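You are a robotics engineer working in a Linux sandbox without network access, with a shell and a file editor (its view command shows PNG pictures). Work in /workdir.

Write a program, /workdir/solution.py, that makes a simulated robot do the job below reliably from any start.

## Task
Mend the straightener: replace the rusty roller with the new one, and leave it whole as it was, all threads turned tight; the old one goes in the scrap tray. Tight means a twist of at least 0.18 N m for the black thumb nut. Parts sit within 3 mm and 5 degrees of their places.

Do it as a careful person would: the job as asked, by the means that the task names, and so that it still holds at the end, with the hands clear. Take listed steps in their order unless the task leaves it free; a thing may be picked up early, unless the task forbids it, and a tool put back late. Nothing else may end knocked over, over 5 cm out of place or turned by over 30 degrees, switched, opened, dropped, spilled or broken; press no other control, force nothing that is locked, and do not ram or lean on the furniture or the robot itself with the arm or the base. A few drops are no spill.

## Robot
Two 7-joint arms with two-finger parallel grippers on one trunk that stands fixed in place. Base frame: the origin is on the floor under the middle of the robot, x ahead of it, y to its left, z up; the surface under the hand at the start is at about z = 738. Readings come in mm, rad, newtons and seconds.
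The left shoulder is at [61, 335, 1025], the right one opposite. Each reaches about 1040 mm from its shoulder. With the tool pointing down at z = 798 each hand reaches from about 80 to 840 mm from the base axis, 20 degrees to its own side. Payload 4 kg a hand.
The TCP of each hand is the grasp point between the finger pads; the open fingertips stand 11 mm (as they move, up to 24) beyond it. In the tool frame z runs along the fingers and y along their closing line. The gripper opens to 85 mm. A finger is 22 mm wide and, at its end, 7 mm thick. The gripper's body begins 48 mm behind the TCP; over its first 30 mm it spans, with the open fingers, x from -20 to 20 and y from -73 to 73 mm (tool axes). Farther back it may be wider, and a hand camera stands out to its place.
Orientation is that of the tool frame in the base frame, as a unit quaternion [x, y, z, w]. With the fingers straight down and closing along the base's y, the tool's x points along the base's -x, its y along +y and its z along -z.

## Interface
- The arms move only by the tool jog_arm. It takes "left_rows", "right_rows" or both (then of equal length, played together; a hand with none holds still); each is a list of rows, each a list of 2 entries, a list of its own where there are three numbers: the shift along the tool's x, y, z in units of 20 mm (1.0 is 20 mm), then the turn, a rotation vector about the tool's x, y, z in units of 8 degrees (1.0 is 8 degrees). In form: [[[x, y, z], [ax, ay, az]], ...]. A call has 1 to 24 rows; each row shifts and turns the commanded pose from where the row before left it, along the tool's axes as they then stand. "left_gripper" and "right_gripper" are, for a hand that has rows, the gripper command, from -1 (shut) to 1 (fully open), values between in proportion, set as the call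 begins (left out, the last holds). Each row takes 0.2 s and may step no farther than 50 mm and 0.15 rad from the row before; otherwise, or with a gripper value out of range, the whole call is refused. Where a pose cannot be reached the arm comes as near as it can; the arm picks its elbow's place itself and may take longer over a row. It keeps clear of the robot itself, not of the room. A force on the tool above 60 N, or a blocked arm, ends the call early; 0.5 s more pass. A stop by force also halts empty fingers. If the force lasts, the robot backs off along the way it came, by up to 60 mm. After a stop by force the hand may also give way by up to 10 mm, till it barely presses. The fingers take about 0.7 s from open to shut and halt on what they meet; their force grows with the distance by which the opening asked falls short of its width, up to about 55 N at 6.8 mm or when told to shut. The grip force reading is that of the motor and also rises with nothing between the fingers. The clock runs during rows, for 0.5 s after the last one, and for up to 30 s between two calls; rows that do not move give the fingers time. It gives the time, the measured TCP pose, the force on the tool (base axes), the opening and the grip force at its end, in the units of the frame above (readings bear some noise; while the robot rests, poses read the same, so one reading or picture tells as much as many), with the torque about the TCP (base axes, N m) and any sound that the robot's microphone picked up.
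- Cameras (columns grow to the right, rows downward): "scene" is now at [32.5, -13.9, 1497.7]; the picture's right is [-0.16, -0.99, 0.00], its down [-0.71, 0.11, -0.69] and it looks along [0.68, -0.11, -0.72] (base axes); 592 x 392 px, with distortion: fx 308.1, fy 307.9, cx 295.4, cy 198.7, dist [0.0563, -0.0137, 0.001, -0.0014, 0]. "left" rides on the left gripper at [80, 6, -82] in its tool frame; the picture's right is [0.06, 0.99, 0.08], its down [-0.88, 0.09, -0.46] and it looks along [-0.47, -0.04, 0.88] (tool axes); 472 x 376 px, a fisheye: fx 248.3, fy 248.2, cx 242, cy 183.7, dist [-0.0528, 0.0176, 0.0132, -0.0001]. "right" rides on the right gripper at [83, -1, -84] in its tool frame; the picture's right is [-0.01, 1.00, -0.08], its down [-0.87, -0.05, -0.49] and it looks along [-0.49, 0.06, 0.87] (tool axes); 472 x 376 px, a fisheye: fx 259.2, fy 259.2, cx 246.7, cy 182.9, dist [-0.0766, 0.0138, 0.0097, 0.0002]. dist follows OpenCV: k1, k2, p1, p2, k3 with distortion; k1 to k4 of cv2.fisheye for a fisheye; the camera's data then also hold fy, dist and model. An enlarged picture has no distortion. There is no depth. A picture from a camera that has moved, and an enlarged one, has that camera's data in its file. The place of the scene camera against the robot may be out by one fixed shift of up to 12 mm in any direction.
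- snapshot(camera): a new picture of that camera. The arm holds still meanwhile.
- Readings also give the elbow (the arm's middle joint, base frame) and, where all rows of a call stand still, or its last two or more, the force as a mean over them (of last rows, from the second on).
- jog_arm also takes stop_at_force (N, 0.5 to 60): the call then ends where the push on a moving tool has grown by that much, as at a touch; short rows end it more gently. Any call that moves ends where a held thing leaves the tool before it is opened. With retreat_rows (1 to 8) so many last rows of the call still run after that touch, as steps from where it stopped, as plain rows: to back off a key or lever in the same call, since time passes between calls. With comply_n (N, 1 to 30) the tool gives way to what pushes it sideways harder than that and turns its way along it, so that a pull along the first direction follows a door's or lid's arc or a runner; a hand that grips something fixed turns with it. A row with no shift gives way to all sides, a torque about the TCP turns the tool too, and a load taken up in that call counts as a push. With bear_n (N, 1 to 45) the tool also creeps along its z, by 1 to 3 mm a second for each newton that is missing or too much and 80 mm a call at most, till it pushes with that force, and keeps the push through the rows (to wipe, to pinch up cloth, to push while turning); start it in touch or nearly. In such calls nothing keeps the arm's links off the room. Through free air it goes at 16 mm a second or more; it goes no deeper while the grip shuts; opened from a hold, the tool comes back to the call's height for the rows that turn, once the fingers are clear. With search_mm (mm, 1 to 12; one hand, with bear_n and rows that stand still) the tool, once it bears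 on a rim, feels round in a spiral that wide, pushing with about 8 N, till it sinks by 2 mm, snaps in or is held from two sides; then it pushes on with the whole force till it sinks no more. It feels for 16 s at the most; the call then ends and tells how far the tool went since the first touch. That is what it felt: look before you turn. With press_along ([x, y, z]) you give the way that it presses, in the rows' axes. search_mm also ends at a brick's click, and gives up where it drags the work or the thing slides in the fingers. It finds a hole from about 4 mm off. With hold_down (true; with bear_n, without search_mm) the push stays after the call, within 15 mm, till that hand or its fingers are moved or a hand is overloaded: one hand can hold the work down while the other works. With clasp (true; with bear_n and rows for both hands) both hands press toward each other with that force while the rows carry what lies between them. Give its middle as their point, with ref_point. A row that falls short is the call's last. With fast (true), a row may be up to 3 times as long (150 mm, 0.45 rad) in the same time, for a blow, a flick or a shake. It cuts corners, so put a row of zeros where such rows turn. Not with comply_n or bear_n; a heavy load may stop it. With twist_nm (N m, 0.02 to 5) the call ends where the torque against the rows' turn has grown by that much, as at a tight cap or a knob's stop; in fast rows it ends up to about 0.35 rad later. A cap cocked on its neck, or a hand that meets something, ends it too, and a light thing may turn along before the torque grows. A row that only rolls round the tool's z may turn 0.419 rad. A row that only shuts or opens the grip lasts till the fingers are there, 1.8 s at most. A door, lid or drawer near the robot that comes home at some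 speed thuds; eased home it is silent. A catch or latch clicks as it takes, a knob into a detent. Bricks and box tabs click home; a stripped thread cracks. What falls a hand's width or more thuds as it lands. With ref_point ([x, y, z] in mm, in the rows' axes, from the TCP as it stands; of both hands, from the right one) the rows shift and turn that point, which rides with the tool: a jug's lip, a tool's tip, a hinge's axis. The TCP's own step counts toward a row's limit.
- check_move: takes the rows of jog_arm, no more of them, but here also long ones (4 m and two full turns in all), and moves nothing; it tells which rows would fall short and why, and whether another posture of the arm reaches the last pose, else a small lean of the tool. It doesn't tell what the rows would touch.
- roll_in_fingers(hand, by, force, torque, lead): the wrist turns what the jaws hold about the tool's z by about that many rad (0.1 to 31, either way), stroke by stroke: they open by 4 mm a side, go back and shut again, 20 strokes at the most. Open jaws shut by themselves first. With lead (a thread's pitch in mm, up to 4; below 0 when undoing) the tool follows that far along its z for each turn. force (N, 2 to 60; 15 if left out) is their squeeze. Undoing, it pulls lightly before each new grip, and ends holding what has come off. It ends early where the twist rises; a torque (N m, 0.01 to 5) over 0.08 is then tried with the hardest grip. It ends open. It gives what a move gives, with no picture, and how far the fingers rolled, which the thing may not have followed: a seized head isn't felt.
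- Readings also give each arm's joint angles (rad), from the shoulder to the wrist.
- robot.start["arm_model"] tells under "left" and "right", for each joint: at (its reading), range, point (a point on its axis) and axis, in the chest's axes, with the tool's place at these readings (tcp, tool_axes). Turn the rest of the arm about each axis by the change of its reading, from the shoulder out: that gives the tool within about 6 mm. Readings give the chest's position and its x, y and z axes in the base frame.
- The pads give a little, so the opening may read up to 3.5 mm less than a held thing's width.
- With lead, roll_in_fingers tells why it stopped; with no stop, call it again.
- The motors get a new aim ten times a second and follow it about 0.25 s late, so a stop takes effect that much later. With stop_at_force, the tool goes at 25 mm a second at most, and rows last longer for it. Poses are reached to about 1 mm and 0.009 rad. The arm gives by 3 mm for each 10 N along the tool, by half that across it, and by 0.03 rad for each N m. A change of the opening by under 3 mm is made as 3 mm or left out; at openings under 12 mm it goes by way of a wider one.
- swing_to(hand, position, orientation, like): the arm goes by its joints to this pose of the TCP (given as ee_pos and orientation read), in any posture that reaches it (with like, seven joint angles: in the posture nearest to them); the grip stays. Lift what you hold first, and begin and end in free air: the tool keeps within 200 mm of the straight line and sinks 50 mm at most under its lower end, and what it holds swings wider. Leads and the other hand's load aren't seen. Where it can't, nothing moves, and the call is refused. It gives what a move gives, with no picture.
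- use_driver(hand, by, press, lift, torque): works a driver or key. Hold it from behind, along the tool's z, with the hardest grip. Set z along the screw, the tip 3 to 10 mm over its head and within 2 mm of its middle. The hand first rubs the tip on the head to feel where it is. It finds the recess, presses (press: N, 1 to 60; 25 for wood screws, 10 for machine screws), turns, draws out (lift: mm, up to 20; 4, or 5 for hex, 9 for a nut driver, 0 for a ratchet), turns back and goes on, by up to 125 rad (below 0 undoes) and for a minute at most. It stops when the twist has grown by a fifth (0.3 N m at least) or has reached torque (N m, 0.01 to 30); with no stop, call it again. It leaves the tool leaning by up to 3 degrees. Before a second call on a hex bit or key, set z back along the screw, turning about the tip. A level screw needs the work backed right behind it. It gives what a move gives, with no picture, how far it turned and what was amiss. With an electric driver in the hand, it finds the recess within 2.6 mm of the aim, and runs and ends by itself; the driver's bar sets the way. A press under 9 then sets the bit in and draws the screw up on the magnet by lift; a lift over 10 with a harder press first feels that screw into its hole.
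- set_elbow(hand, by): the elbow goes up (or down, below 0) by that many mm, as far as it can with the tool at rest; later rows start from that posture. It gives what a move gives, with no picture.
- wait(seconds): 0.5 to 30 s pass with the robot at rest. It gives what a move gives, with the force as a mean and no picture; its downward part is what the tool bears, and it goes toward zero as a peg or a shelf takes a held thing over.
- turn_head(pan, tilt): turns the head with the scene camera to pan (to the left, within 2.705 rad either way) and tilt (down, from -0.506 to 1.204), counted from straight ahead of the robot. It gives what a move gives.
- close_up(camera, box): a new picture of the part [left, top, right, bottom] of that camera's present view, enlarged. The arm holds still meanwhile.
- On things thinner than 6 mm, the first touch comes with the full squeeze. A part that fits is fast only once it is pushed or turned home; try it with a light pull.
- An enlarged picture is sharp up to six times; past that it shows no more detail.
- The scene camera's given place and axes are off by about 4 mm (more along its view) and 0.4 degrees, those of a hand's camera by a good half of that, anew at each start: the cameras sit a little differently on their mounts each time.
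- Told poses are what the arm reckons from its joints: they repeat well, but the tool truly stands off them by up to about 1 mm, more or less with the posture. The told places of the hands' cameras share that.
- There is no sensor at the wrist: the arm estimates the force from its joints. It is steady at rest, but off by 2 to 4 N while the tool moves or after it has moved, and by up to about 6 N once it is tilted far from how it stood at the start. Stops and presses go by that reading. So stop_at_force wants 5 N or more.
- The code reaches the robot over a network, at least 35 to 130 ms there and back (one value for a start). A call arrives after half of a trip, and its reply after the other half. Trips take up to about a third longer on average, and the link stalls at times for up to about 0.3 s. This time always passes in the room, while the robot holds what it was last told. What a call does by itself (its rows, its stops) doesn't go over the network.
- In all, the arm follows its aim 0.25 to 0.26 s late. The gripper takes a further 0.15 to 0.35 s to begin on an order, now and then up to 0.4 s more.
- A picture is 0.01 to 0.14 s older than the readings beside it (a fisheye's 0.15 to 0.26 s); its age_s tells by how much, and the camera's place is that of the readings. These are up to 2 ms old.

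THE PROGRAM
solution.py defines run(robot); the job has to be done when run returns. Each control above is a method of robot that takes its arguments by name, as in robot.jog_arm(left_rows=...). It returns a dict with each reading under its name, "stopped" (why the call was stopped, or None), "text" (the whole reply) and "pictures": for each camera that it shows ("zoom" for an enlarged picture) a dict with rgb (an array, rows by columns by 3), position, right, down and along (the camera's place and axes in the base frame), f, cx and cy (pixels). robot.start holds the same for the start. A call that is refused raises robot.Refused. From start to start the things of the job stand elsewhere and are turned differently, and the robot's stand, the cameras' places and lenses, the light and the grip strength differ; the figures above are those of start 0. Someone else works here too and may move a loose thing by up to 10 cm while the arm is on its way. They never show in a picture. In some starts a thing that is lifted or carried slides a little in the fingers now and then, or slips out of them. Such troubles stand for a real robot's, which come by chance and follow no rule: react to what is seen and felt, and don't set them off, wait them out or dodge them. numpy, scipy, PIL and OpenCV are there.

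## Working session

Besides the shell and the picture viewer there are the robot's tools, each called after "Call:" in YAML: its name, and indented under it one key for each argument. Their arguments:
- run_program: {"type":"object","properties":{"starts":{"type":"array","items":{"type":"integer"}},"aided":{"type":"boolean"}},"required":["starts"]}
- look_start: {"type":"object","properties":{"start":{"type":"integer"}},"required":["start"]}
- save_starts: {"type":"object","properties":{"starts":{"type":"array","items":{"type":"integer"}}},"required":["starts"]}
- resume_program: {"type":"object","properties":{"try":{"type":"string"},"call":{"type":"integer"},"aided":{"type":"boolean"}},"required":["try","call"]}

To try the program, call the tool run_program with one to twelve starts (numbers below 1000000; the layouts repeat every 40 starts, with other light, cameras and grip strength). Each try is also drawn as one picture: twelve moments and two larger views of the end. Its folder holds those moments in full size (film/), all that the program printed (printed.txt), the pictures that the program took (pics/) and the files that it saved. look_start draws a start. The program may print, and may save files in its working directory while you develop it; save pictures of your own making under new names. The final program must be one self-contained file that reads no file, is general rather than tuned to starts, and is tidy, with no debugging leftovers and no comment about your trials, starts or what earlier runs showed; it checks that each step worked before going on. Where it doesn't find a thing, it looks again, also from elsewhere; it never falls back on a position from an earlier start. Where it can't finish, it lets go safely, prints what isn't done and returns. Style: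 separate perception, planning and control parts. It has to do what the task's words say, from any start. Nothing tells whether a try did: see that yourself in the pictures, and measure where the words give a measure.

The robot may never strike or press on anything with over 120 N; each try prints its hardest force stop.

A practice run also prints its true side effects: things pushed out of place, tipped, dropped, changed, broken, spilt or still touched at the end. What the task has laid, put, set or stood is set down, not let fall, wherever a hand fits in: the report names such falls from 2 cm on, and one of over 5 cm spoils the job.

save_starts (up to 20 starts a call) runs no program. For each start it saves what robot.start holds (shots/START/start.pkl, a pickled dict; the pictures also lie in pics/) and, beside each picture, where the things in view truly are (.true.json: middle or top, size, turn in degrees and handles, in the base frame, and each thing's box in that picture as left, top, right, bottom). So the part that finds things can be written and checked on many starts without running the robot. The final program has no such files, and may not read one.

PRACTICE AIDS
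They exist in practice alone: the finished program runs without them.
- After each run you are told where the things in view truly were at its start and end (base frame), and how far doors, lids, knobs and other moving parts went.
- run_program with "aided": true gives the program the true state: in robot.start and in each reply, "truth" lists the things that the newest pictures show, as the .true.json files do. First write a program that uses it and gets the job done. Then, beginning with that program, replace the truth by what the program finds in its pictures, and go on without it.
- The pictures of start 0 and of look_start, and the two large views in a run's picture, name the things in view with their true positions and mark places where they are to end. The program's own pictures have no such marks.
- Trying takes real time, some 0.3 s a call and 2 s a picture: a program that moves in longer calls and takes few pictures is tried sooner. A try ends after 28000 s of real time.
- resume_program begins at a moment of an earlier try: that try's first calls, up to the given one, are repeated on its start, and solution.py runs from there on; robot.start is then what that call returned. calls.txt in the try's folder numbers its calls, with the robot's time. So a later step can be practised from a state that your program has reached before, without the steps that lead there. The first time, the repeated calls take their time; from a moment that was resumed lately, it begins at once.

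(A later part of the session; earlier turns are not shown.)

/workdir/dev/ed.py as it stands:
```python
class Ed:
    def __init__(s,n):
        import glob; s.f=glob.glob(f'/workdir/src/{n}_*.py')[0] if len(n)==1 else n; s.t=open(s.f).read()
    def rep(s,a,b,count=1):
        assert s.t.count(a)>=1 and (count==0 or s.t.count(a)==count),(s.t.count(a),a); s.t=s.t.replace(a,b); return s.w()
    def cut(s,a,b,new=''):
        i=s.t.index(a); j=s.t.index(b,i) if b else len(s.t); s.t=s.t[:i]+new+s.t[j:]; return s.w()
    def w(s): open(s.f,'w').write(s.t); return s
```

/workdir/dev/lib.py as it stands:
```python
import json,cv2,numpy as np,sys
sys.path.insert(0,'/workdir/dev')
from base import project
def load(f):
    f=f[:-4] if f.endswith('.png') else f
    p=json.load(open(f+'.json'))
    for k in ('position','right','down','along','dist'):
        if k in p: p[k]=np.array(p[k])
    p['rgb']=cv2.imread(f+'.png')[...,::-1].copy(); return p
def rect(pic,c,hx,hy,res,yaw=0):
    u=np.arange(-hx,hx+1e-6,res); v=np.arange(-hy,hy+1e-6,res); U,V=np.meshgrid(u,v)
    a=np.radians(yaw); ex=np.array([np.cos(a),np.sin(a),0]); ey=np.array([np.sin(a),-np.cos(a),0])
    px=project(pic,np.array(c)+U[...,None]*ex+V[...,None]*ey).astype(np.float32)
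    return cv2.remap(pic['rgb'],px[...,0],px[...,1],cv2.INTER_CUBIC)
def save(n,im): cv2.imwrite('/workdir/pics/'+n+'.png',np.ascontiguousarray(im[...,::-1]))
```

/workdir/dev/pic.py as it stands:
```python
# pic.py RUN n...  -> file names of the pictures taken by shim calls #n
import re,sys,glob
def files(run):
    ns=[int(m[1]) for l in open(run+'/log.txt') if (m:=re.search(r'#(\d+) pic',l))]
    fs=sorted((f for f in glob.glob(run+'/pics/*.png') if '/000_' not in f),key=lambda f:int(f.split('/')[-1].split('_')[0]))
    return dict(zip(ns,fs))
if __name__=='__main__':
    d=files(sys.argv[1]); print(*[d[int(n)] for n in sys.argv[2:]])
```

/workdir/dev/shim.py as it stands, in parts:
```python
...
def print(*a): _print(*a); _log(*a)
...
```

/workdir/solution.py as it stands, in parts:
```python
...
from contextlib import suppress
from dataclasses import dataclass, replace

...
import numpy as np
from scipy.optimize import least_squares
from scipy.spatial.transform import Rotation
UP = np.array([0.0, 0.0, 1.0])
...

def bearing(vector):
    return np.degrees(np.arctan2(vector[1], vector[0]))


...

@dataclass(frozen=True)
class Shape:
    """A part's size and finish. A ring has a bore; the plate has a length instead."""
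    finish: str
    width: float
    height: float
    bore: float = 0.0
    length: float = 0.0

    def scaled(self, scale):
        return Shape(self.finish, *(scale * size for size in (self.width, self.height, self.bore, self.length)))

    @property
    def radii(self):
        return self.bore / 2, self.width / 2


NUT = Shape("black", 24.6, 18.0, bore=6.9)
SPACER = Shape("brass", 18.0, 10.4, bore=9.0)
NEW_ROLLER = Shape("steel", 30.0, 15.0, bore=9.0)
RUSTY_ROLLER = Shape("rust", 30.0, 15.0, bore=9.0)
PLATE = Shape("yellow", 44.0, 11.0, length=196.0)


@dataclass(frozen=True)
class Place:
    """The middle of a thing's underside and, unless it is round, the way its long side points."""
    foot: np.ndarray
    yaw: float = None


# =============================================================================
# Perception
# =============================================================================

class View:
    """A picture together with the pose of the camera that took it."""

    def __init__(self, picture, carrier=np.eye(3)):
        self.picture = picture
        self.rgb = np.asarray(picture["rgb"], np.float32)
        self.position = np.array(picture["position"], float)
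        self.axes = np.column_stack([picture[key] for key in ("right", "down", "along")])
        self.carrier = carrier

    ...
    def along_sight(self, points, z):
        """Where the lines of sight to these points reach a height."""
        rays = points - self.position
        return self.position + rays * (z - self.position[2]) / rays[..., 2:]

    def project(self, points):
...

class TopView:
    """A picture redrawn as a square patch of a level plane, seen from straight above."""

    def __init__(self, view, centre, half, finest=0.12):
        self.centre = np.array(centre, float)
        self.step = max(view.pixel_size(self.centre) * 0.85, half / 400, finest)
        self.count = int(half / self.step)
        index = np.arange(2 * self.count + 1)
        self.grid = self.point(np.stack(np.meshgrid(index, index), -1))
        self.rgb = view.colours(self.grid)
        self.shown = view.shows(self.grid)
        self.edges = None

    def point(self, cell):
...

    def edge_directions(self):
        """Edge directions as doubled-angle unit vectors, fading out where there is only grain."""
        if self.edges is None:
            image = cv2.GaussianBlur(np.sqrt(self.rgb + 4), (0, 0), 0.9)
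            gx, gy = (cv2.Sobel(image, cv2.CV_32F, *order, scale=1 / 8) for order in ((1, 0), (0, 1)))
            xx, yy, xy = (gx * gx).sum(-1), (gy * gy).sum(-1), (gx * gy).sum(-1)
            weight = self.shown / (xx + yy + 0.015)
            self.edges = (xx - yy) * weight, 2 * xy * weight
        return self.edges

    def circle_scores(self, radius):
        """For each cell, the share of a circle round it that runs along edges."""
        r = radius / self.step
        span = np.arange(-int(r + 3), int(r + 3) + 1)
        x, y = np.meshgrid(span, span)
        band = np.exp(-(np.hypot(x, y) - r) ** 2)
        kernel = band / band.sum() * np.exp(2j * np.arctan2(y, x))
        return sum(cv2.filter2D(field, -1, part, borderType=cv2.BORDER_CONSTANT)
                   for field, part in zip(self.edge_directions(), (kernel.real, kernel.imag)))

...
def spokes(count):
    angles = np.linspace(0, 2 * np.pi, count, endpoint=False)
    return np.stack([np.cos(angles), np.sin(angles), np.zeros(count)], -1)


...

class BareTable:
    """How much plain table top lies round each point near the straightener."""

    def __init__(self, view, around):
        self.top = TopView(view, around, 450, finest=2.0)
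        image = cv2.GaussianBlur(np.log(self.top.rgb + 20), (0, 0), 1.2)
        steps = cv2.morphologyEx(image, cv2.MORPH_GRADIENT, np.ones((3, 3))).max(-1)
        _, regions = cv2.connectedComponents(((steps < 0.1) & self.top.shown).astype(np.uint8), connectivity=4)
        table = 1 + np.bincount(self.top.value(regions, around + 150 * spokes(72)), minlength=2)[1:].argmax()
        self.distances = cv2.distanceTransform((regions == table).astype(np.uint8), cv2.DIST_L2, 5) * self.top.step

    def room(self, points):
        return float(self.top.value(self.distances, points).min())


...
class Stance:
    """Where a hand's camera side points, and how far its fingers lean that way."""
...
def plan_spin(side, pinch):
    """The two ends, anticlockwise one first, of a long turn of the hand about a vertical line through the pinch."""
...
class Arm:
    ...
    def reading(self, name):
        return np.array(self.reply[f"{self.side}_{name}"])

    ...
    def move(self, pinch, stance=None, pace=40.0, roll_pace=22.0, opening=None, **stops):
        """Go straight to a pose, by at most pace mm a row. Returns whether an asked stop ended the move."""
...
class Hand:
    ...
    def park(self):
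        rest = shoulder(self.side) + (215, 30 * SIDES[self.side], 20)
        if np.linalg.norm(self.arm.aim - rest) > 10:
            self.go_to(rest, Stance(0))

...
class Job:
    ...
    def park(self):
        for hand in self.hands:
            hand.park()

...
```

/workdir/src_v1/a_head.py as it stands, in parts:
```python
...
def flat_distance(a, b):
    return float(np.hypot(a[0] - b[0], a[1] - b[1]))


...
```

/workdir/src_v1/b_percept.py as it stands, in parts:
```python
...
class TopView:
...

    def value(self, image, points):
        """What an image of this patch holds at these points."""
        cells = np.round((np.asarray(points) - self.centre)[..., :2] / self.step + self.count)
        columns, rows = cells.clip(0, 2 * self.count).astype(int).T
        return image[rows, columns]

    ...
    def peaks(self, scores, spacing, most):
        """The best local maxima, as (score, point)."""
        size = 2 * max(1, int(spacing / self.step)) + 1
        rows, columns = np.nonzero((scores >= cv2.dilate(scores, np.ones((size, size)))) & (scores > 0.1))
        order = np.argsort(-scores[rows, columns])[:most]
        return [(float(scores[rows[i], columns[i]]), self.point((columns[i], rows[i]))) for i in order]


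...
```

```bash
cd /workdir && cp -r src src_v1 && python - <<E
import json,glob,collections
c=collections.Counter()
for f in glob.glob('shots/*/pics/*scene*.true.json'):
    t=json.load(open(f)); t=t if isinstance(t,list) else t.get('things',t)
    for x in t: c[(x['name'],x.get('tilt'))]+=1
print(c)
E
nproc; cat runs/017_start8/pics/363_zoom.json | head -c 600; python -c "
import cv2;print(cv2.imread('runs/017_start8/pics/363_zoom.png').shape, cv2.imread('runs/017_start8/pics/367_zoom.png').shape)"; ls runs/017_start8/pics | sed -n '60,90p' | tr '\n' ' '
```

```text
Counter({('roller', 0): 126, ('black thumb nut', 0): 100, ('yellow top plate', 0): 50, ('scrap', None): 50, ('scrap tray', 0): 45, ('rusty roller', 0): 21, ('brass spacer', 0): 19, ('leaflet', 0): 8})
2
{"position": [550.1, 78.1, 1179.8], "right": [0.657, -0.7527, -0.0425], "down": [-0.6928, -0.6251, 0.3595], "along": [-0.2972, -0.2067, -0.9322], "f": 1350.3, "cx": 184.8, "cy": 450.1, "age_s": 0.236}(472, 472, 3) (393, 592, 3)
275_zoom.png 281_zoom.json 281_zoom.png 286_zoom.json 286_zoom.png 291_zoom.json 291_zoom.png 296_zoom.json 296_zoom.png 301_zoom.json 301_zoom.png 306_zoom.json 306_zoom.png 312_zoom.json 312_zoom.png 321_zoom.json 321_zoom.png 324_zoom.json 324_zoom.png 331_zoom.json 331_zoom.png 335_zoom.json 335_zoom.png 344_zoom.json 344_zoom.png 347_zoom.json 347_zoom.png 357_zoom.json 357_zoom.png 360_zoom.json 360_zoom.png 
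```

```bash
cd /workdir && PYTHONPATH=dev python - <<'E'
from ed import Ed
a=Ed('a')
a.rep("from dataclasses import dataclass, replace","from dataclasses import astuple, dataclass, field, replace")
a.rep("import least_squares","import least_squares, minimize")
a.rep('''def bearing(vector):''','''def unit(vector):
    return vector / np.linalg.norm(vector)


def bearing(vector):''')
a.cut('@dataclass(frozen=True)\nclass Shape',None,'''@dataclass(frozen=True)
class Shape:
    """A part's size. A ring has a bore and may stand on a narrower neck; the plate has a length instead."""
    width: float
    height: float
    bore: float = 0.0
    neck_width: float = 0.0
    neck_height: float = 0.0
    length: float = 0.0

    def scaled(self, scale):
        return Shape(*(scale * size for size in astuple(self)))

    @property
    def radii(self):
        return self.bore / 2, self.width / 2

    @property
    def tiers(self):
        """A ring's cylinders as (radius, bottom, top), with the heights counted from its middle."""
        bottom, step, top = np.array([0, self.neck_height, self.height]) - self.height / 2
        return [tier for tier in ((self.neck_width / 2, bottom, step), (self.width / 2, step, top)) if tier[0]]


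NUT = Shape(24.6, 18.0, bore=6.9, neck_width=13.5, neck_height=6.0)
SPACER = Shape(18.0, 10.4, bore=9.0)
ROLLER = Shape(30.0, 15.0, bore=9.0)
PLATE = Shape(44.0, 11.0, length=196.0)


@dataclass(frozen=True)
class Place:
    """The middle of a thing's underside, the way its long side points unless it is round, and its own upward axis."""
    foot: np.ndarray
    yaw: float = None
    axis: np.ndarray = field(default_factory=UP.copy)

    @property
    def tilt(self):
        return np.degrees(np.arccos(np.clip(self.axis[2], -1, 1)))


''')
b=Ed('b')
b.rep('''class BareTable:''','''def ring_edges(ring, middle, axis, eye):
    """The edges of a ring that show from a point, as short pieces: their middles and their runs."""
    sight = unit(eye - middle)
    side = unit(np.cross(axis, sight) + 1e-9)
    axes = np.array([np.cross(side, axis), side, axis])
    rays, shares = spokes(48), np.linspace(0.05, 0.95, 10)[:, None]
    circles = [(ring.bore / 2, z) for z in (-ring.height / 2, ring.height / 2)]
    points, runs = [], []
    for radius, bottom, top in ring.tiers:
        circles += [(radius, bottom), (radius, top)]
        points += [(0, y, bottom) + shares * (top - bottom) * UP for y in (-radius, radius)]
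        runs += [np.tile((top - bottom) / len(shares) * UP, (2 * len(shares), 1))]
    points = np.vstack(points + [radius * rays + z * UP for radius, z in circles])
    runs = np.vstack(runs + [2 * np.pi * radius / len(rays) * np.roll(rays, -12, 0) for radius, _ in circles])
    toward_eye = points[:, None] + np.arange(0.3, ring.width, 0.7)[:, None] * (axes @ sight)
    r, z = np.hypot(toward_eye[..., 0], toward_eye[..., 1]), toward_eye[..., 2]
    hidden = np.any([(ring.bore / 2 < r) & (r < radius) & (bottom < z) & (z < top)
                     for radius, bottom, top in ring.tiers], axis=(0, 2))
    return middle + points[~hidden] @ axes, runs[~hidden] @ axes


def ring_axes(ring, count=160):
    """Directions, spread evenly, that cover all the ways in which a ring can lie."""
    z = np.linspace(1, -1, count)
    turn = np.pi * (3 - 5 ** 0.5) * np.arange(count)
    axes = np.stack([np.sqrt(1 - z * z) * np.cos(turn), np.sqrt(1 - z * z) * np.sin(turn), z], -1)
    return axes if ring.neck_width else axes[z >= 0]


class RingMatcher:
    """Compares a picture, resized so that a ring near a point is about so many pixels wide, with that ring's edges."""

    def __init__(self, view, ring, near, pixels):
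        self.view, self.ring = view, ring
        self.gain = pixels / ring.width * np.linalg.norm(near - view.position) / view.picture["f"]
        image = cv2.resize(view.rgb, None, fx=self.gain, fy=self.gain,
                           interpolation=cv2.INTER_AREA if self.gain < 1 else cv2.INTER_CUBIC)
        strength, directions = edges_of(image)
        crests = directions / (cv2.dilate(strength, np.ones((3, 3))) + GRAIN)[..., None]
        self.edges = 1.3 * cv2.GaussianBlur(crests, (0, 0), 0.6)

    def drawing(self, middle, axis):
        """The pixels on a ring's edges, and the edges' doubled-angle directions weighted by their lengths."""
        points, runs = ring_edges(self.ring, middle, axis, self.view.position)
        pixels = self.view.project(points)
        runs = (self.view.project(points + 0.01 * runs) - pixels) @ (1, 1j)
        girth = 0.01 * np.pi * self.ring.width * self.view.picture["f"] / np.linalg.norm(middle - self.view.position)
        weights = -abs(runs) * np.exp(2j * np.angle(runs)) / girth
        return (pixels + 0.5) * self.gain - 0.5, np.stack([weights.real, weights.imag], -1)

    def score(self, middle, axis):
        pixels, weights = self.drawing(middle, axis)
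        seen = cv2.remap(self.edges, pixels[None].astype(np.float32), None, cv2.INTER_LINEAR)[0]
        return np.sum(seen * weights) / np.linalg.norm(weights, axis=1).sum() ** POWER

    def best_matches(self, middles):
        """For each pixel, the best score of a ring that is as far off as one of these middles, with that middle and axis."""
        poses = list(itertools.product(middles, ring_axes(self.ring)))
        best, choice = np.zeros(self.edges.shape[:2], np.float32), np.zeros(self.edges.shape[:2], int)
        for index, (middle, axis) in enumerate(poses):
            pixels, weights = self.drawing(middle, axis)
            cells = np.round(pixels + 0.5 - (self.view.project(middle) + 0.5) * self.gain).astype(int)
            half = abs(cells).max()
            kernel = np.zeros((2 * half + 1, 2 * half + 1, 2), np.float32)
            np.add.at(kernel, (cells[:, 1] + half, cells[:, 0] + half), weights)
            scores = sum(cv2.filter2D(self.edges[..., i], -1, kernel[..., i], borderType=cv2.BORDER_CONSTANT)
                         for i in range(2)) / np.linalg.norm(weights, axis=1).sum() ** POWER
            choice[scores > best] = index
            best = np.maximum(best, scores)
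        return best, choice, poses


POWER = 0.5


class BareTable:''')
b.cut('    def edge_directions(self):','    def circle_scores','')
b.rep('''        self.edges = None
''','''        strength, directions = edges_of(self.rgb)
        self.edges = directions * (self.shown / (strength + GRAIN))[..., None]
''')
b.rep('''        return sum(cv2.filter2D(field, -1, part, borderType=cv2.BORDER_CONSTANT)
                   for field, part in zip(self.edge_directions(), (kernel.real, kernel.imag)))''','''        return correlate(self.edges, np.dstack([kernel.real, kernel.imag]))''')
b.rep('''class TopView:''','''def edges_of(rgb):
    """Each pixel's edge strength, and its edge's direction as a doubled-angle vector of about that length."""
    image = cv2.GaussianBlur(np.sqrt(rgb.clip(0) + 4), (0, 0), 0.9)
    gx, gy = (cv2.Sobel(image, cv2.CV_32F, *order, scale=1 / 8) for order in ((1, 0), (0, 1)))
    xx, yy, xy = (gx * gx).sum(-1), (gy * gy).sum(-1), (gx * gy).sum(-1)
    return xx + yy, np.dstack([xx - yy, 2 * xy])


def correlate(edges, kernel):
    return sum(cv2.filter2D(edges[..., i], -1, kernel[..., i], borderType=cv2.BORDER_CONSTANT) for i in range(2))


class TopView:''')
b.rep('''
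class View:''','''
GRAIN = 0.015


class View:''')
E
cat > dev/mod.py <<'E'
import glob,sys,types
sys.path.insert(0,'/workdir/dev')
M=types.ModuleType('M'); sys.modules['M']=M
exec(compile(''.join(open(f).read() for f in sorted(glob.glob('/workdir/src/*.py'))),'/workdir/solution.py','exec'),M.__dict__)
E
cat > /tmp/t1.py <<'E'
from mod import M
from M import *
from lib import load,save
import time
def draw(view,ring,mid,ax,im):
    p,_=ring_edges(ring,mid,ax,view.position)
    for q in view.project(p): cv2.circle(im,tuple((q*16).astype(int)),10,(255,0,0),-1,cv2.LINE_AA,4)
k=0.943; ring=NUT.scaled(k)
v=View(load('runs/017_start8/pics/363_zoom.png')); near=np.array([471,15,761.])
t=time.time()
m=RingMatcher(v,ring,near,26); best,ch,poses=m.best_matches([near]); print(time.time()-t)
r,c=np.unravel_index(best.argmax(),best.shape); print(best.max(),poses[ch[r,c]])
px=(np.array([c,r])+.5)/m.gain-.5; ray=v.axes@np.array([(px[0]-v.picture['cx'])/v.picture['f'],(px[1]-v.picture['cy'])/v.picture['f'],1])
mid=v.along_sight(v.position+ray,761); ax=poses[ch[r,c]][1]
x=np.r_[mid,ax*15,ring.neck_width,ring.neck_height,ring.height]
for px in (26,50,90):
    m=RingMatcher(v,ring,mid,px)
    def f(x):
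        m.ring=replace(ring,neck_width=x[6],neck_height=x[7],height=x[8]); return -m.score(x[:3],unit(x[3:6]))
    o=minimize(f,x,method='Nelder-Mead',options=dict(initial_simplex=x+np.vstack([np.zeros(9),np.eye(9)*40/px]),xatol=.05,fatol=1e-3)); x=o.x; print(o.fun,o.nfev,x[:3],unit(x[3:6]),x[6:]/k,time.time()-t)
im=v.rgb.astype(np.uint8).copy(); im=(255*(im/255)**.6).astype(np.uint8); i0=im.copy(); draw(v,m.ring,x[:3],unit(x[3:6]),im); save('t',cv2.resize(np.hstack([i0[190:340,150:300],im[190:340,150:300]]),None,fx=3,fy=3))
E
PYTHONPATH=dev python /tmp/t1.py
```

```text
Traceback (most recent call last):
  File "/tmp/t1.py", line 1, in <module>
    from mod import M
  File "/workdir/dev/mod.py", line 4, in <module>
    exec(compile(''.join(open(f).read() for f in sorted(glob.glob('/workdir/src/*.py'))),'/workdir/solution.py','exec'),M.__dict__)
    ~~~~^^^^^^^^^^^^^^^^^^^^^^^^^^^^^^^^^^^^^^^^^^^^^^^^^^^^^^^^^^^^^^^^^^^^^^^^^^^^^^^^^^^^^^^^^^^^^^^^^^^^^^^^^^^^^^^^^^^^^^^^^^^
  File "/workdir/solution.py", line 13, in <module>
    import cv2
ModuleNotFoundError: No module named 'cv2'
```

View /workdir/pics/t.png

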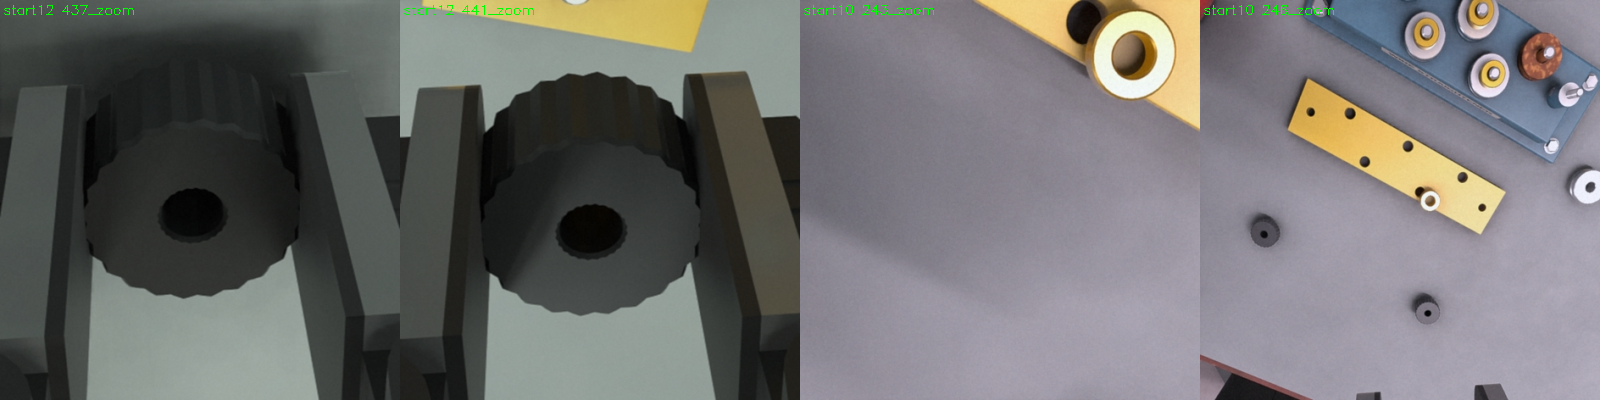

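```bash
cd /workdir && echo $PYTHONPATH; printf '#!/bin/bash\nPYTHONPATH=/workdir/dev:$PYTHONPATH exec python "$@"\n' > dev/py && chmod +x dev/py && dev/py /tmp/t1.py
```

```text
0.43707919120788574
1.0212264074045054 (array([471.,  15., 761.]), array([-0.02188774, -0.8197333 , -0.57232704]))
-1.1551244833115806 197 [472.14995341  18.93521193 762.19224127] [ 0.01632511 -0.86501101 -0.50148722] [12.1723245   5.12034636 17.18346734] 0.5282707214355469
-1.1824940036833413 210 [472.39417207  18.91283317 763.49505728] [ 0.02149665 -0.89964255 -0.43609766] [13.51846268  5.6455792  17.2454207 ] 0.6427412033081055
-1.181848418625048 105 [472.42139378  18.91915085 763.76754279] [ 0.02479581 -0.90359202 -0.42767585] [13.59582604  5.70191829 17.21641306] 0.7415835857391357
```

View /workdir/pics/t.png

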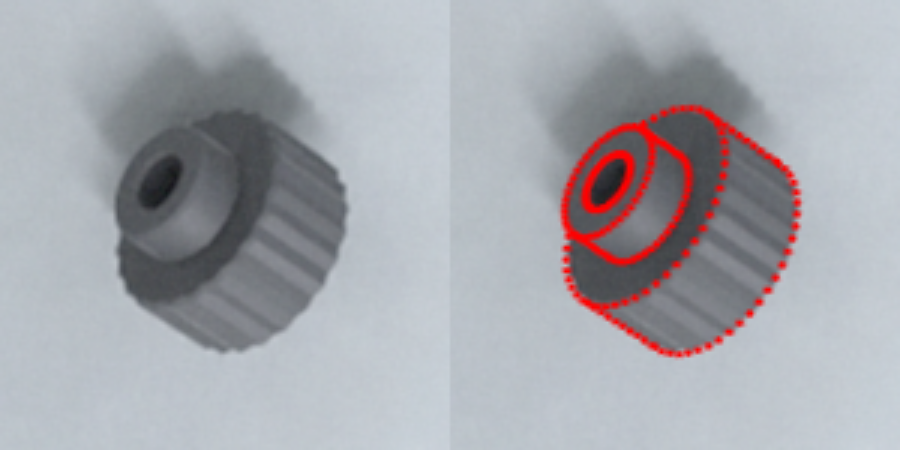

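```bash
cd /workdir && dev/py - <<'E'
from ed import Ed
Ed('a').rep("neck_height=6.0","neck_height=5.8")
b=Ed('b')
b.cut('class RingMatcher:','class BareTable:','''class RingMatcher:
    """Compares a patch of a picture, redrawn so that a ring is so many cells wide, with that ring's edges."""

    def __init__(self, view, ring, around, spread, cells):
        self.view, self.ring = view, ring
        self.top = TopView(view, around, spread + ring.width, finest=ring.width / cells)
        strength, directions = edges_of(self.top.rgb)
        crests = directions * (self.top.shown / (cv2.dilate(strength, np.ones((3, 3))) + GRAIN * KG))[..., None]
        self.crests = 1.3 * cv2.GaussianBlur(crests, (0, 0), 0.6)

    def drawing(self, middle, axis):
        """The cells on a ring's edges, and the edges' doubled-angle directions, weighted by their lengths."""
        points, runs = ring_edges(self.ring, middle, axis, self.view.position)
        starts, ends = self.top.cell(self.view.along_sight(np.array([points, points + runs]), self.top.centre[2]))
        runs = (ends - starts) @ (1, 1j) * self.top.step
        girth = np.pi * self.ring.width * (self.view.position - self.top.centre)[2] / (self.view.position - middle)[2]
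        weights = -abs(runs) * np.exp(2j * np.angle(runs)) / np.sqrt(abs(runs).sum() * girth)
        return starts, np.stack([weights.real, weights.imag], -1)

    def score(self, middle, axis):
        cells, weights = self.drawing(middle, axis)
        return np.sum(weights * cv2.remap(self.crests, cells[None].astype(np.float32), None, cv2.INTER_LINEAR))

    def scores(self, middle, axis):
        """The score of a ring in this pose, which shows in the patch's middle, when shifted to each cell."""
        cells, weights = self.drawing(middle, axis)
        cells = np.round(cells).astype(int) - self.top.count
        half = abs(cells).max()
        kernel = np.zeros((2 * half + 1, 2 * half + 1, 2), np.float32)
        np.add.at(kernel, (cells[:, 1] + half, cells[:, 0] + half), weights)
        return correlate(self.crests, kernel)


KG = 1


def spot_rings(view, ring, around, spread):
    """What looks like a ring lying in any way near a point of the table, or over it, as (middle, axis), best first."""
    around = around + ring.height / 2 * UP
    matcher = RingMatcher(view, ring, around, spread, 24)
    poses = list(itertools.product(around[2] + np.array([3, 35, 65]), ring_axes(ring)))
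    best, choice = 0, 0
    for index, (z, axis) in enumerate(poses):
        scores = matcher.scores(view.along_sight(around, z), axis)
        best, choice = np.maximum(best, scores), np.where(scores > best, index, choice)
    found = []
    for score, point in matcher.top.peaks(best, ring.width / 2, 12):
        z, axis = poses[matcher.top.value(choice, point)]
        if score > 0.5 and flat_distance(point, around) <= spread:
            found.append((view.along_sight(point, z), axis, score))
    return found


''')
b.rep('''    def value(self, image, points):
        """What an image of this patch holds at these points."""
        cells = np.round((np.asarray(points) - self.centre)[..., :2] / self.step + self.count)
        columns, rows = cells.clip(0, 2 * self.count).astype(int).T
''','''    def cell(self, points):
        return (np.asarray(points) - self.centre)[..., :2] / self.step + self.count

    def value(self, image, points):
        """What an image of this patch holds at these points."""
        columns, rows = np.round(self.cell(points)).clip(0, 2 * self.count).astype(int).T
''')
E
cat > /tmp/t2.py <<'E'
from mod import M
from M import *
from lib import load,save
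from pic import files
import time,re,sys,ast
M.KG=float(sys.argv[1])
np.set_printoptions(precision=1,suppress=True)
SH=dict(black=NUT,brass=SPACER,steel=ROLLER,rust=ROLLER); NM=dict(black='black thumb nut',brass='brass spacer',steel='roller')
for s in range(5,17):
    run=f'runs/017_start{s}'; F=files(run); L=open(run+'/log.txt').read().split('\n'); T=[]; n=None; cnt=0
    for l in L:
        if 'TRUTH' in l: T+=ast.literal_eval('['+l.split('TRUTH')[1].replace(') (','),(')+']')
    nuts=[np.array(t[1]) for t in T if t[0]=='black thumb nut'][:2]; k=np.linalg.norm(nuts[0]-nuts[1])/172
    for l in L:
        if m:=re.search(r'#(\d+) pic (\w+)',l): n=int(m[1]); cam=m[2]
        if (m:=re.search(r'find_part view (black|brass|steel) (\[.*?\]) 170',l)) and cnt<5:
            a=np.array(eval(m[2])); tr=[np.array(t[1]) for t in T if t[0]==NM[m[1]] and t[1][2]<a[2]+25 and flat_distance(t[1],a)<165]
            if not tr: continue
            cnt+=1; v=View(load(F[n])); t=time.time(); r=spot_rings(v,SH[m[1]].scaled(k),a,170)
            print(s,n,cam,m[1],'%.1fs'%(time.time()-t),' '.join('%.2f%s'%(sc,'*(%d)'%np.degrees(np.arccos(ax[2])) if min(flat_distance(v.along_sight(p,q[2]),q) for q in tr)<(25 if cam=='scene' else 8) else '') for p,ax,sc in r))
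E
dev/py /tmp/t2.py 1; dev/py /tmp/t2.py 5
```

```text
5 161 scene steel 2.0s 0.95*(0) 0.85 0.76 0.74 0.71 0.69 0.62 0.62 0.61 0.60 0.60
7 196 scene steel 1.9s 1.02*(0) 0.83 0.81 0.79 0.78 0.77 0.76 0.75 0.71
8 158 scene steel 2.0s 0.85*(0) 0.84 0.79 0.79 0.78 0.76 0.72 0.70 0.66 0.62
8 315 right black 4.3s 0.97*(15) 0.83*(12) 0.64 0.61 0.61 0.60 0.60 0.59
8 321 scene black 4.3s 1.02*(0) 0.65 0.58 0.56*(104)
8 323 scene black 4.4s 0.70*(60)
8 334 right black 4.4s 1.05*(18) 0.68 0.51
9 174 scene steel 1.9s 0.93*(0) 0.80 0.79 0.76 0.73 0.68 0.59
10 173 scene steel 1.9s 0.92 0.78 0.74 0.70 0.70 0.69*(89) 0.64 0.64 0.62 0.60
10 174 scene steel 2.0s 0.87 0.74 0.73 0.73 0.72 0.70
10 184 right steel 2.0s 1.21*(0) 0.98 0.95 0.72 0.70 0.66 0.65 0.65
10 206 right brass 4.4s 1.30 1.23 1.13*(15) 0.84 0.80 0.76 0.73
10 209 scene brass 2.4s 0.88*(15) 0.85
11 143 scene steel 2.0s 1.00*(0) 0.78 0.77 0.75 0.64 0.64 0.57 0.55
12 168 scene steel 2.1s 0.89 0.73 0.69 0.69
12 181 right steel 2.0s 1.08*(9) 0.91 0.79 0.71 0.70 0.69 0.68
13 168 scene steel 2.0s 1.00*(0) 0.81
14 155 scene steel 2.0s 0.81 0.76 0.75*(89) 0.74 0.71 0.70 0.70 0.65
14 156 scene steel 2.1s 0.82 0.82 0.78 0.77 0.75 0.73 0.72
14 160 scene steel 2.1s 0.93 0.93 0.91 0.89 0.87 0.87 0.86 0.86 0.84 0.84
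14 166 right steel 2.0s 1.05*(9) 0.94 0.80 0.76 0.74 0.73 0.64
15 215 scene steel 2.0s 0.96*(0) 0.92 0.61
16 131 scene steel 2.1s 0.93 0.82 0.72 0.68 0.65
16 135 scene steel 2.0s 0.98 0.95 0.90 0.85 0.81 0.76 0.76 0.75 0.73 0.68 0.67
16 142 right steel 2.0s 1.07*(20) 0.93 0.81 0.78 0.75 0.74 0.68 0.60 0.56
5 161 scene steel 2.1s 0.91*(0) 0.83 0.74 0.74 0.68 0.64 0.61 0.61 0.60 0.57
7 196 scene steel 2.1s 0.96*(0) 0.77 0.77 0.76 0.69 0.68 0.68 0.67 0.66
8 158 scene steel 2.2s 0.80 0.79*(0) 0.78 0.77 0.77 0.74 0.71 0.68 0.64
8 315 right black 4.7s 0.93*(15) 0.76*(12) 0.60 0.60 0.60 0.59 0.58
8 321 scene black 4.6s 1.00*(0) 0.62
8 323 scene black 4.7s 0.69*(60)
8 334 right black 4.6s 1.02*(18) 0.64
9 174 scene steel 2.0s 0.84*(0) 0.77 0.77 0.72 0.72 0.71 0.66 0.58
10 173 scene steel 2.1s 0.84 0.75 0.72 0.65 0.64 0.61 0.61 0.58*(89) 0.57
10 174 scene steel 2.1s 0.82 0.72 0.71 0.68 0.67
10 184 right steel 2.1s 1.21*(0) 0.96 0.91 0.68 0.60 0.56
10 206 right brass 4.5s 1.27 1.21 1.11*(15) 0.84 0.79 0.74 0.70 0.68 0.65
10 209 scene brass 2.3s 0.85*(15)
11 143 scene steel 2.0s 0.97*(0) 0.73 0.70 0.70 0.67 0.63 0.61 0.56
12 168 scene steel 2.0s 0.86 0.71 0.64 0.64
12 181 right steel 2.1s 1.02*(9) 0.85 0.78 0.69 0.69 0.68 0.67 0.67
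13 168 scene steel 2.1s 0.98*(0) 0.78
14 155 scene steel 2.1s 0.78 0.69 0.69 0.68*(89) 0.67 0.63 0.60 0.60
14 156 scene steel 2.1s 0.79 0.79 0.76 0.74 0.69 0.68 0.68
14 160 scene steel 2.2s 0.92 0.92 0.90 0.84 0.83 0.81 0.81 0.80 0.80 0.77 0.77
14 166 right steel 2.2s 1.02*(9) 0.92 0.77 0.66 0.64 0.62 0.61
15 215 scene steel 2.2s 0.93*(0) 0.90
16 131 scene steel 2.2s 0.88 0.80 0.71 0.69 0.62 0.60
16 135 scene steel 2.2s 0.96 0.92 0.84 0.82 0.81 0.74 0.72 0.72 0.71 0.65 0.63
16 142 right steel 2.1s 1.00*(20) 0.91 0.78 0.76 0.73 0.62 0.56 0.55 0.55
```

```bash
cd /workdir && cat > /tmp/exp_j.py <<'E'

def run(robot):
    np.set_printoptions(suppress=True, precision=2, linewidth=200)
    L, H = Hand(robot, 'left'), Hand(robot, 'right')
    home = H.arm.reading('joint angles')
    def show(t, h=H): print(t, h.arm.reading('joint angles'), h.arm.reading('elbow'), (h.arm.pinch - h.arm.aim).round(0))
    def go(t, p, s, h=H):
        try: h.arm.move(np.array(p, float), s)
        except Trouble as e: print('  !!', [l[50:] for l in h.arm.reply['text'].split('\n') if 'reach' in l], e)
        show(t, h)
    show('start'); L.park(); show('Lpark', L); H.park(); show('park')
    p = np.array([640, -300, 900.]); a, b = plan_spin('right', p)
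    for i in range(8):
        H.arm.move(p, a); H.arm.move(p, b)
        if i % 2: show('spin')
    for i in range(3):
        go('spot', (400, -230, 880), Stance(20)); go('seat', (640, -130, 900), Stance(120)); go('seat', (640, -130, 900), Stance(-90))
    go('spot', (357, -195, 880), Stance(24))
    go('seat', (644, -259, 900), Stance(92)); go('tray', (567, 103, 971), Stance(40))
    H.park(); show('park')
    for hd in (0, 60, 100, -60, -90):
        go('up %d' % hd, (430, -200, 900), Stance(hd))
        go('  +65', (430, -200, 900), Stance(hd, 65)); go('  -30', (430, -200, 900), Stance(hd, -30)); H.arm.move(H.arm.aim, Stance(hd))
    H.park(); show('park')
    H.arm.reply = robot.swing_to(hand='right', position=H.arm.reading('ee_pos').tolist(), orientation=H.arm.reading('orientation').tolist(), like=[0, 0, 0, 2, 0, 1.2, 0]); show('swung'); print(H.arm.reply['text'][:200])
E
cat src_v1/*.py /tmp/exp_j.py > solution.py
```

```text
(no output)
```

Call:
run_program:
  starts: [9]
  aided: true

```text
start 9: the program crashed; ended at 183 s after 55 calls; force stops 0; side effects: none; picture: runs/018_start9/film.png
truly, at the start (base frame, mm): roller middle [608.0, -468.0, 749.0], turned 180.0 degrees; roller middle [628.0, -164.0, 784.0], turned -99.0 degrees; roller middle [618.0, -224.0, 784.0], turned -99.0 degrees; brass spacer middle [618.0, -224.0, 798.0], turned -99.0 degrees; yellow top plate middle [638.0, -197.0, 810.0], turned -99.0 degrees; black thumb nut middle [653.0, -105.0, 826.0], turned -99.0 degrees; black thumb nut middle [624.0, -288.0, 826.0], turned -99.0 degrees; scrap top [591.0, 110.0, 745.0], turned -78.0 degrees; scrap tray middle [591.0, 110.0, 755.0], turned -78.0 degrees
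truly, at the end (base frame, mm): roller middle [608.0, -468.0, 749.0], turned 180.0 degrees; roller middle [628.0, -164.0, 784.0], turned -99.0 degrees; roller middle [618.0, -224.0, 784.0], turned -99.0 degrees; brass spacer middle [618.0, -224.0, 798.0], turned -99.0 degrees; yellow top plate middle [638.0, -197.0, 810.0], turned -99.0 degrees; black thumb nut middle [653.0, -105.0, 826.0], turned -99.0 degrees; black thumb nut middle [624.0, -288.0, 826.0], turned -99.0 degrees; scrap top [591.0, 110.0, 745.0], turned -78.0 degrees; scrap tray middle [591.0, 110.0, 755.0], turned -78.0 degrees
eat [ 3.01 -1.09  1.9   1.04  1.    1.56 -2.4 ] [ 428.8 -362.9 1223.8] [ 0. -1. -1.]
spot [ 2.51 -1.13  1.36  2.06  1.09  1.54 -1.12] [ 370.2 -545.  1211. ] [ 0. -1. -1.]
seat [ 3.   -1.28  1.49  1.03  1.35  1.79  1.17] [ 458.8 -375.  1151.9] [-0. -1. -2.]
seat [ 3.   -1.12  1.84  1.04  1.05  1.59 -2.42] [ 433.9 -368.9 1215.1] [-0. -0. -1.]
spot [ 2.52 -1.17  1.32  2.06  1.1   1.58 -1.15] [ 379.  -545.1 1195.9] [-0. -0. -1.]
seat [ 3.   -1.27  1.5   1.03  1.35  1.78  1.17] [ 458.1 -374.9 1153.9] [ 0. -1. -1.]
seat [ 3.01 -1.1   1.88  1.03  1.01  1.57 -2.4 ] [ 431.  -365.  1221.1] [ 1. -1. -1.]
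spot [ 2.62 -1.11  1.32  2.14  1.05  1.52 -1.25] [ 391.1 -507.2 1216.1] [-0. -0. -0.]
seat [ 2.75 -1.36  1.31  1.16  1.47  1.9   0.79] [ 443.1 -477.1 1121.1] [-0. -1. -1.]
  !! ['arm can: row 5 (row 5: joint 1 at its end (1 is at the shoulder); short by 11.0 mm and 0.017 rad)'] the right hand did not get to its goal
tray [ 3.06 -1.13  1.66  1.06  1.14  1.7   0.19] [ 437.1 -348.9 1210.9] [0. 0. 0.]
park [ 1.63 -0.74  0.82  2.01  0.52  1.67 -0.91] [  84.9 -609.1 1339.2] [-1.  1.  1.]
up 0 [ 2.6  -0.75  1.77  1.9   0.79  1.2  -1.12] [ 307.  -464.9 1338.1] [-0.  0.  0.]
  +65 [ 2.87 -0.28  2.13  2.53  1.77  0.64 -2.28] [ 173.1 -345.  1430. ] [ 0. -0.  0.]
  -30 [ 2.96 -1.23  2.14  1.02  0.39  2.05 -0.72] [ 450.2 -387.7 1172. ] [0. 0. 1.]
Traceback (most recent call last):
  File "solution.py", line 1268, in run
    go('  +65', (430, -200, 900), Stance(hd, 65)); go('  -30', (430, -200, 900), Stance(hd, -30)); H.arm.move(H.arm.aim, Stance(hd))
                                                                                                   ~~~~~~~~~~^^^^^^^^^^^^^^^^^^^^^^^
  File "solution.py", line 699, in move
    stopped = stopped or self.jog([rows[i] for i in piece], opening, **stops)
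                         ~~~~~~~~^^^^^^^^^^^^^^^^^^^^^^^^^^^^^^^^^^^^^^^^^^^^
  File "solution.py", line 681, in jog
    self.reply = self.robot.jog_arm(**orders, **stops)
                 ~~~~~~~~~~~~~~~~~~^^^^^^^^^^^^^^^^^^^
Refused: row 1 steps farther than a row can; nothing moved
```

```bash
cd /workdir && head -10 runs/018_start9/printed.txt; python - <<E
import pickle,numpy as np
J=np.array([[pickle.load(open(f'shots/{i}/start.pkl','rb'))[s+'_joint angles'] for s in ('left','right')] for i in range(40)])
np.set_printoptions(precision=2,suppress=True); print(J.min(0)); print(J.max(0))
E
```

```text
start [ 0.82  0.37  1.47  1.46 -0.37  1.63 -2.53] [ 176.2 -220.9 1414. ] [0. 0. 0.]
Lpark [-0.17 -0.22 -0.02  1.99 -0.01  1.37  0.15] [ -30.   320.  1435.9] [-0.  0. -0.]
park [ 1.48 -0.64  0.85  2.01  0.46  1.58 -0.73] [  45.9 -576.  1366.1] [-0. -0. -0.]
spin [ 2.7  -0.95  2.08  1.2   0.81  1.41 -2.4 ] [ 374.1 -461.  1273.1] [ 0. -0.  0.]
spin [ 2.69 -0.96  2.05  1.2   0.83  1.42 -2.41] [ 375.1 -466.2 1268.9] [ 0. -0. -0.]
spin [ 2.69 -0.97  2.04  1.2   0.84  1.43 -2.42] [ 375.9 -465.9 1266.8] [ 0. -0. -0.]
spin [ 2.69 -0.98  2.01  1.2   0.86  1.44 -2.43] [ 377.9 -469.9 1262.8] [ 0. -0. -0.]
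spot [ 2.49 -1.03  1.44  2.06  1.04  1.43 -1.05] [ 351.2 -539.  1246. ] [-0. -1. -0.]
seat [ 3.   -1.27  1.51  1.03  1.34  1.78  1.18] [ 457.  -375.1 1155.9] [-0. -1. -2.]
seat [ 3.01 -1.09  1.9   1.04  1.    1.56 -2.4 ] [ 428.8 -362.9 1223.8] [ 0. -1. -1.]
[[-0.39  0.23 -1.02  0.79  0.01  1.28  2.23]
 [-0.96  0.21 -1.59  1.33 -0.4   1.39 -2.58]]
[[ 0.78  0.63 -0.03  1.54  0.42  1.75  2.79]
 [ 0.82  0.71  1.47  1.63  0.7   1.63  2.67]]
```

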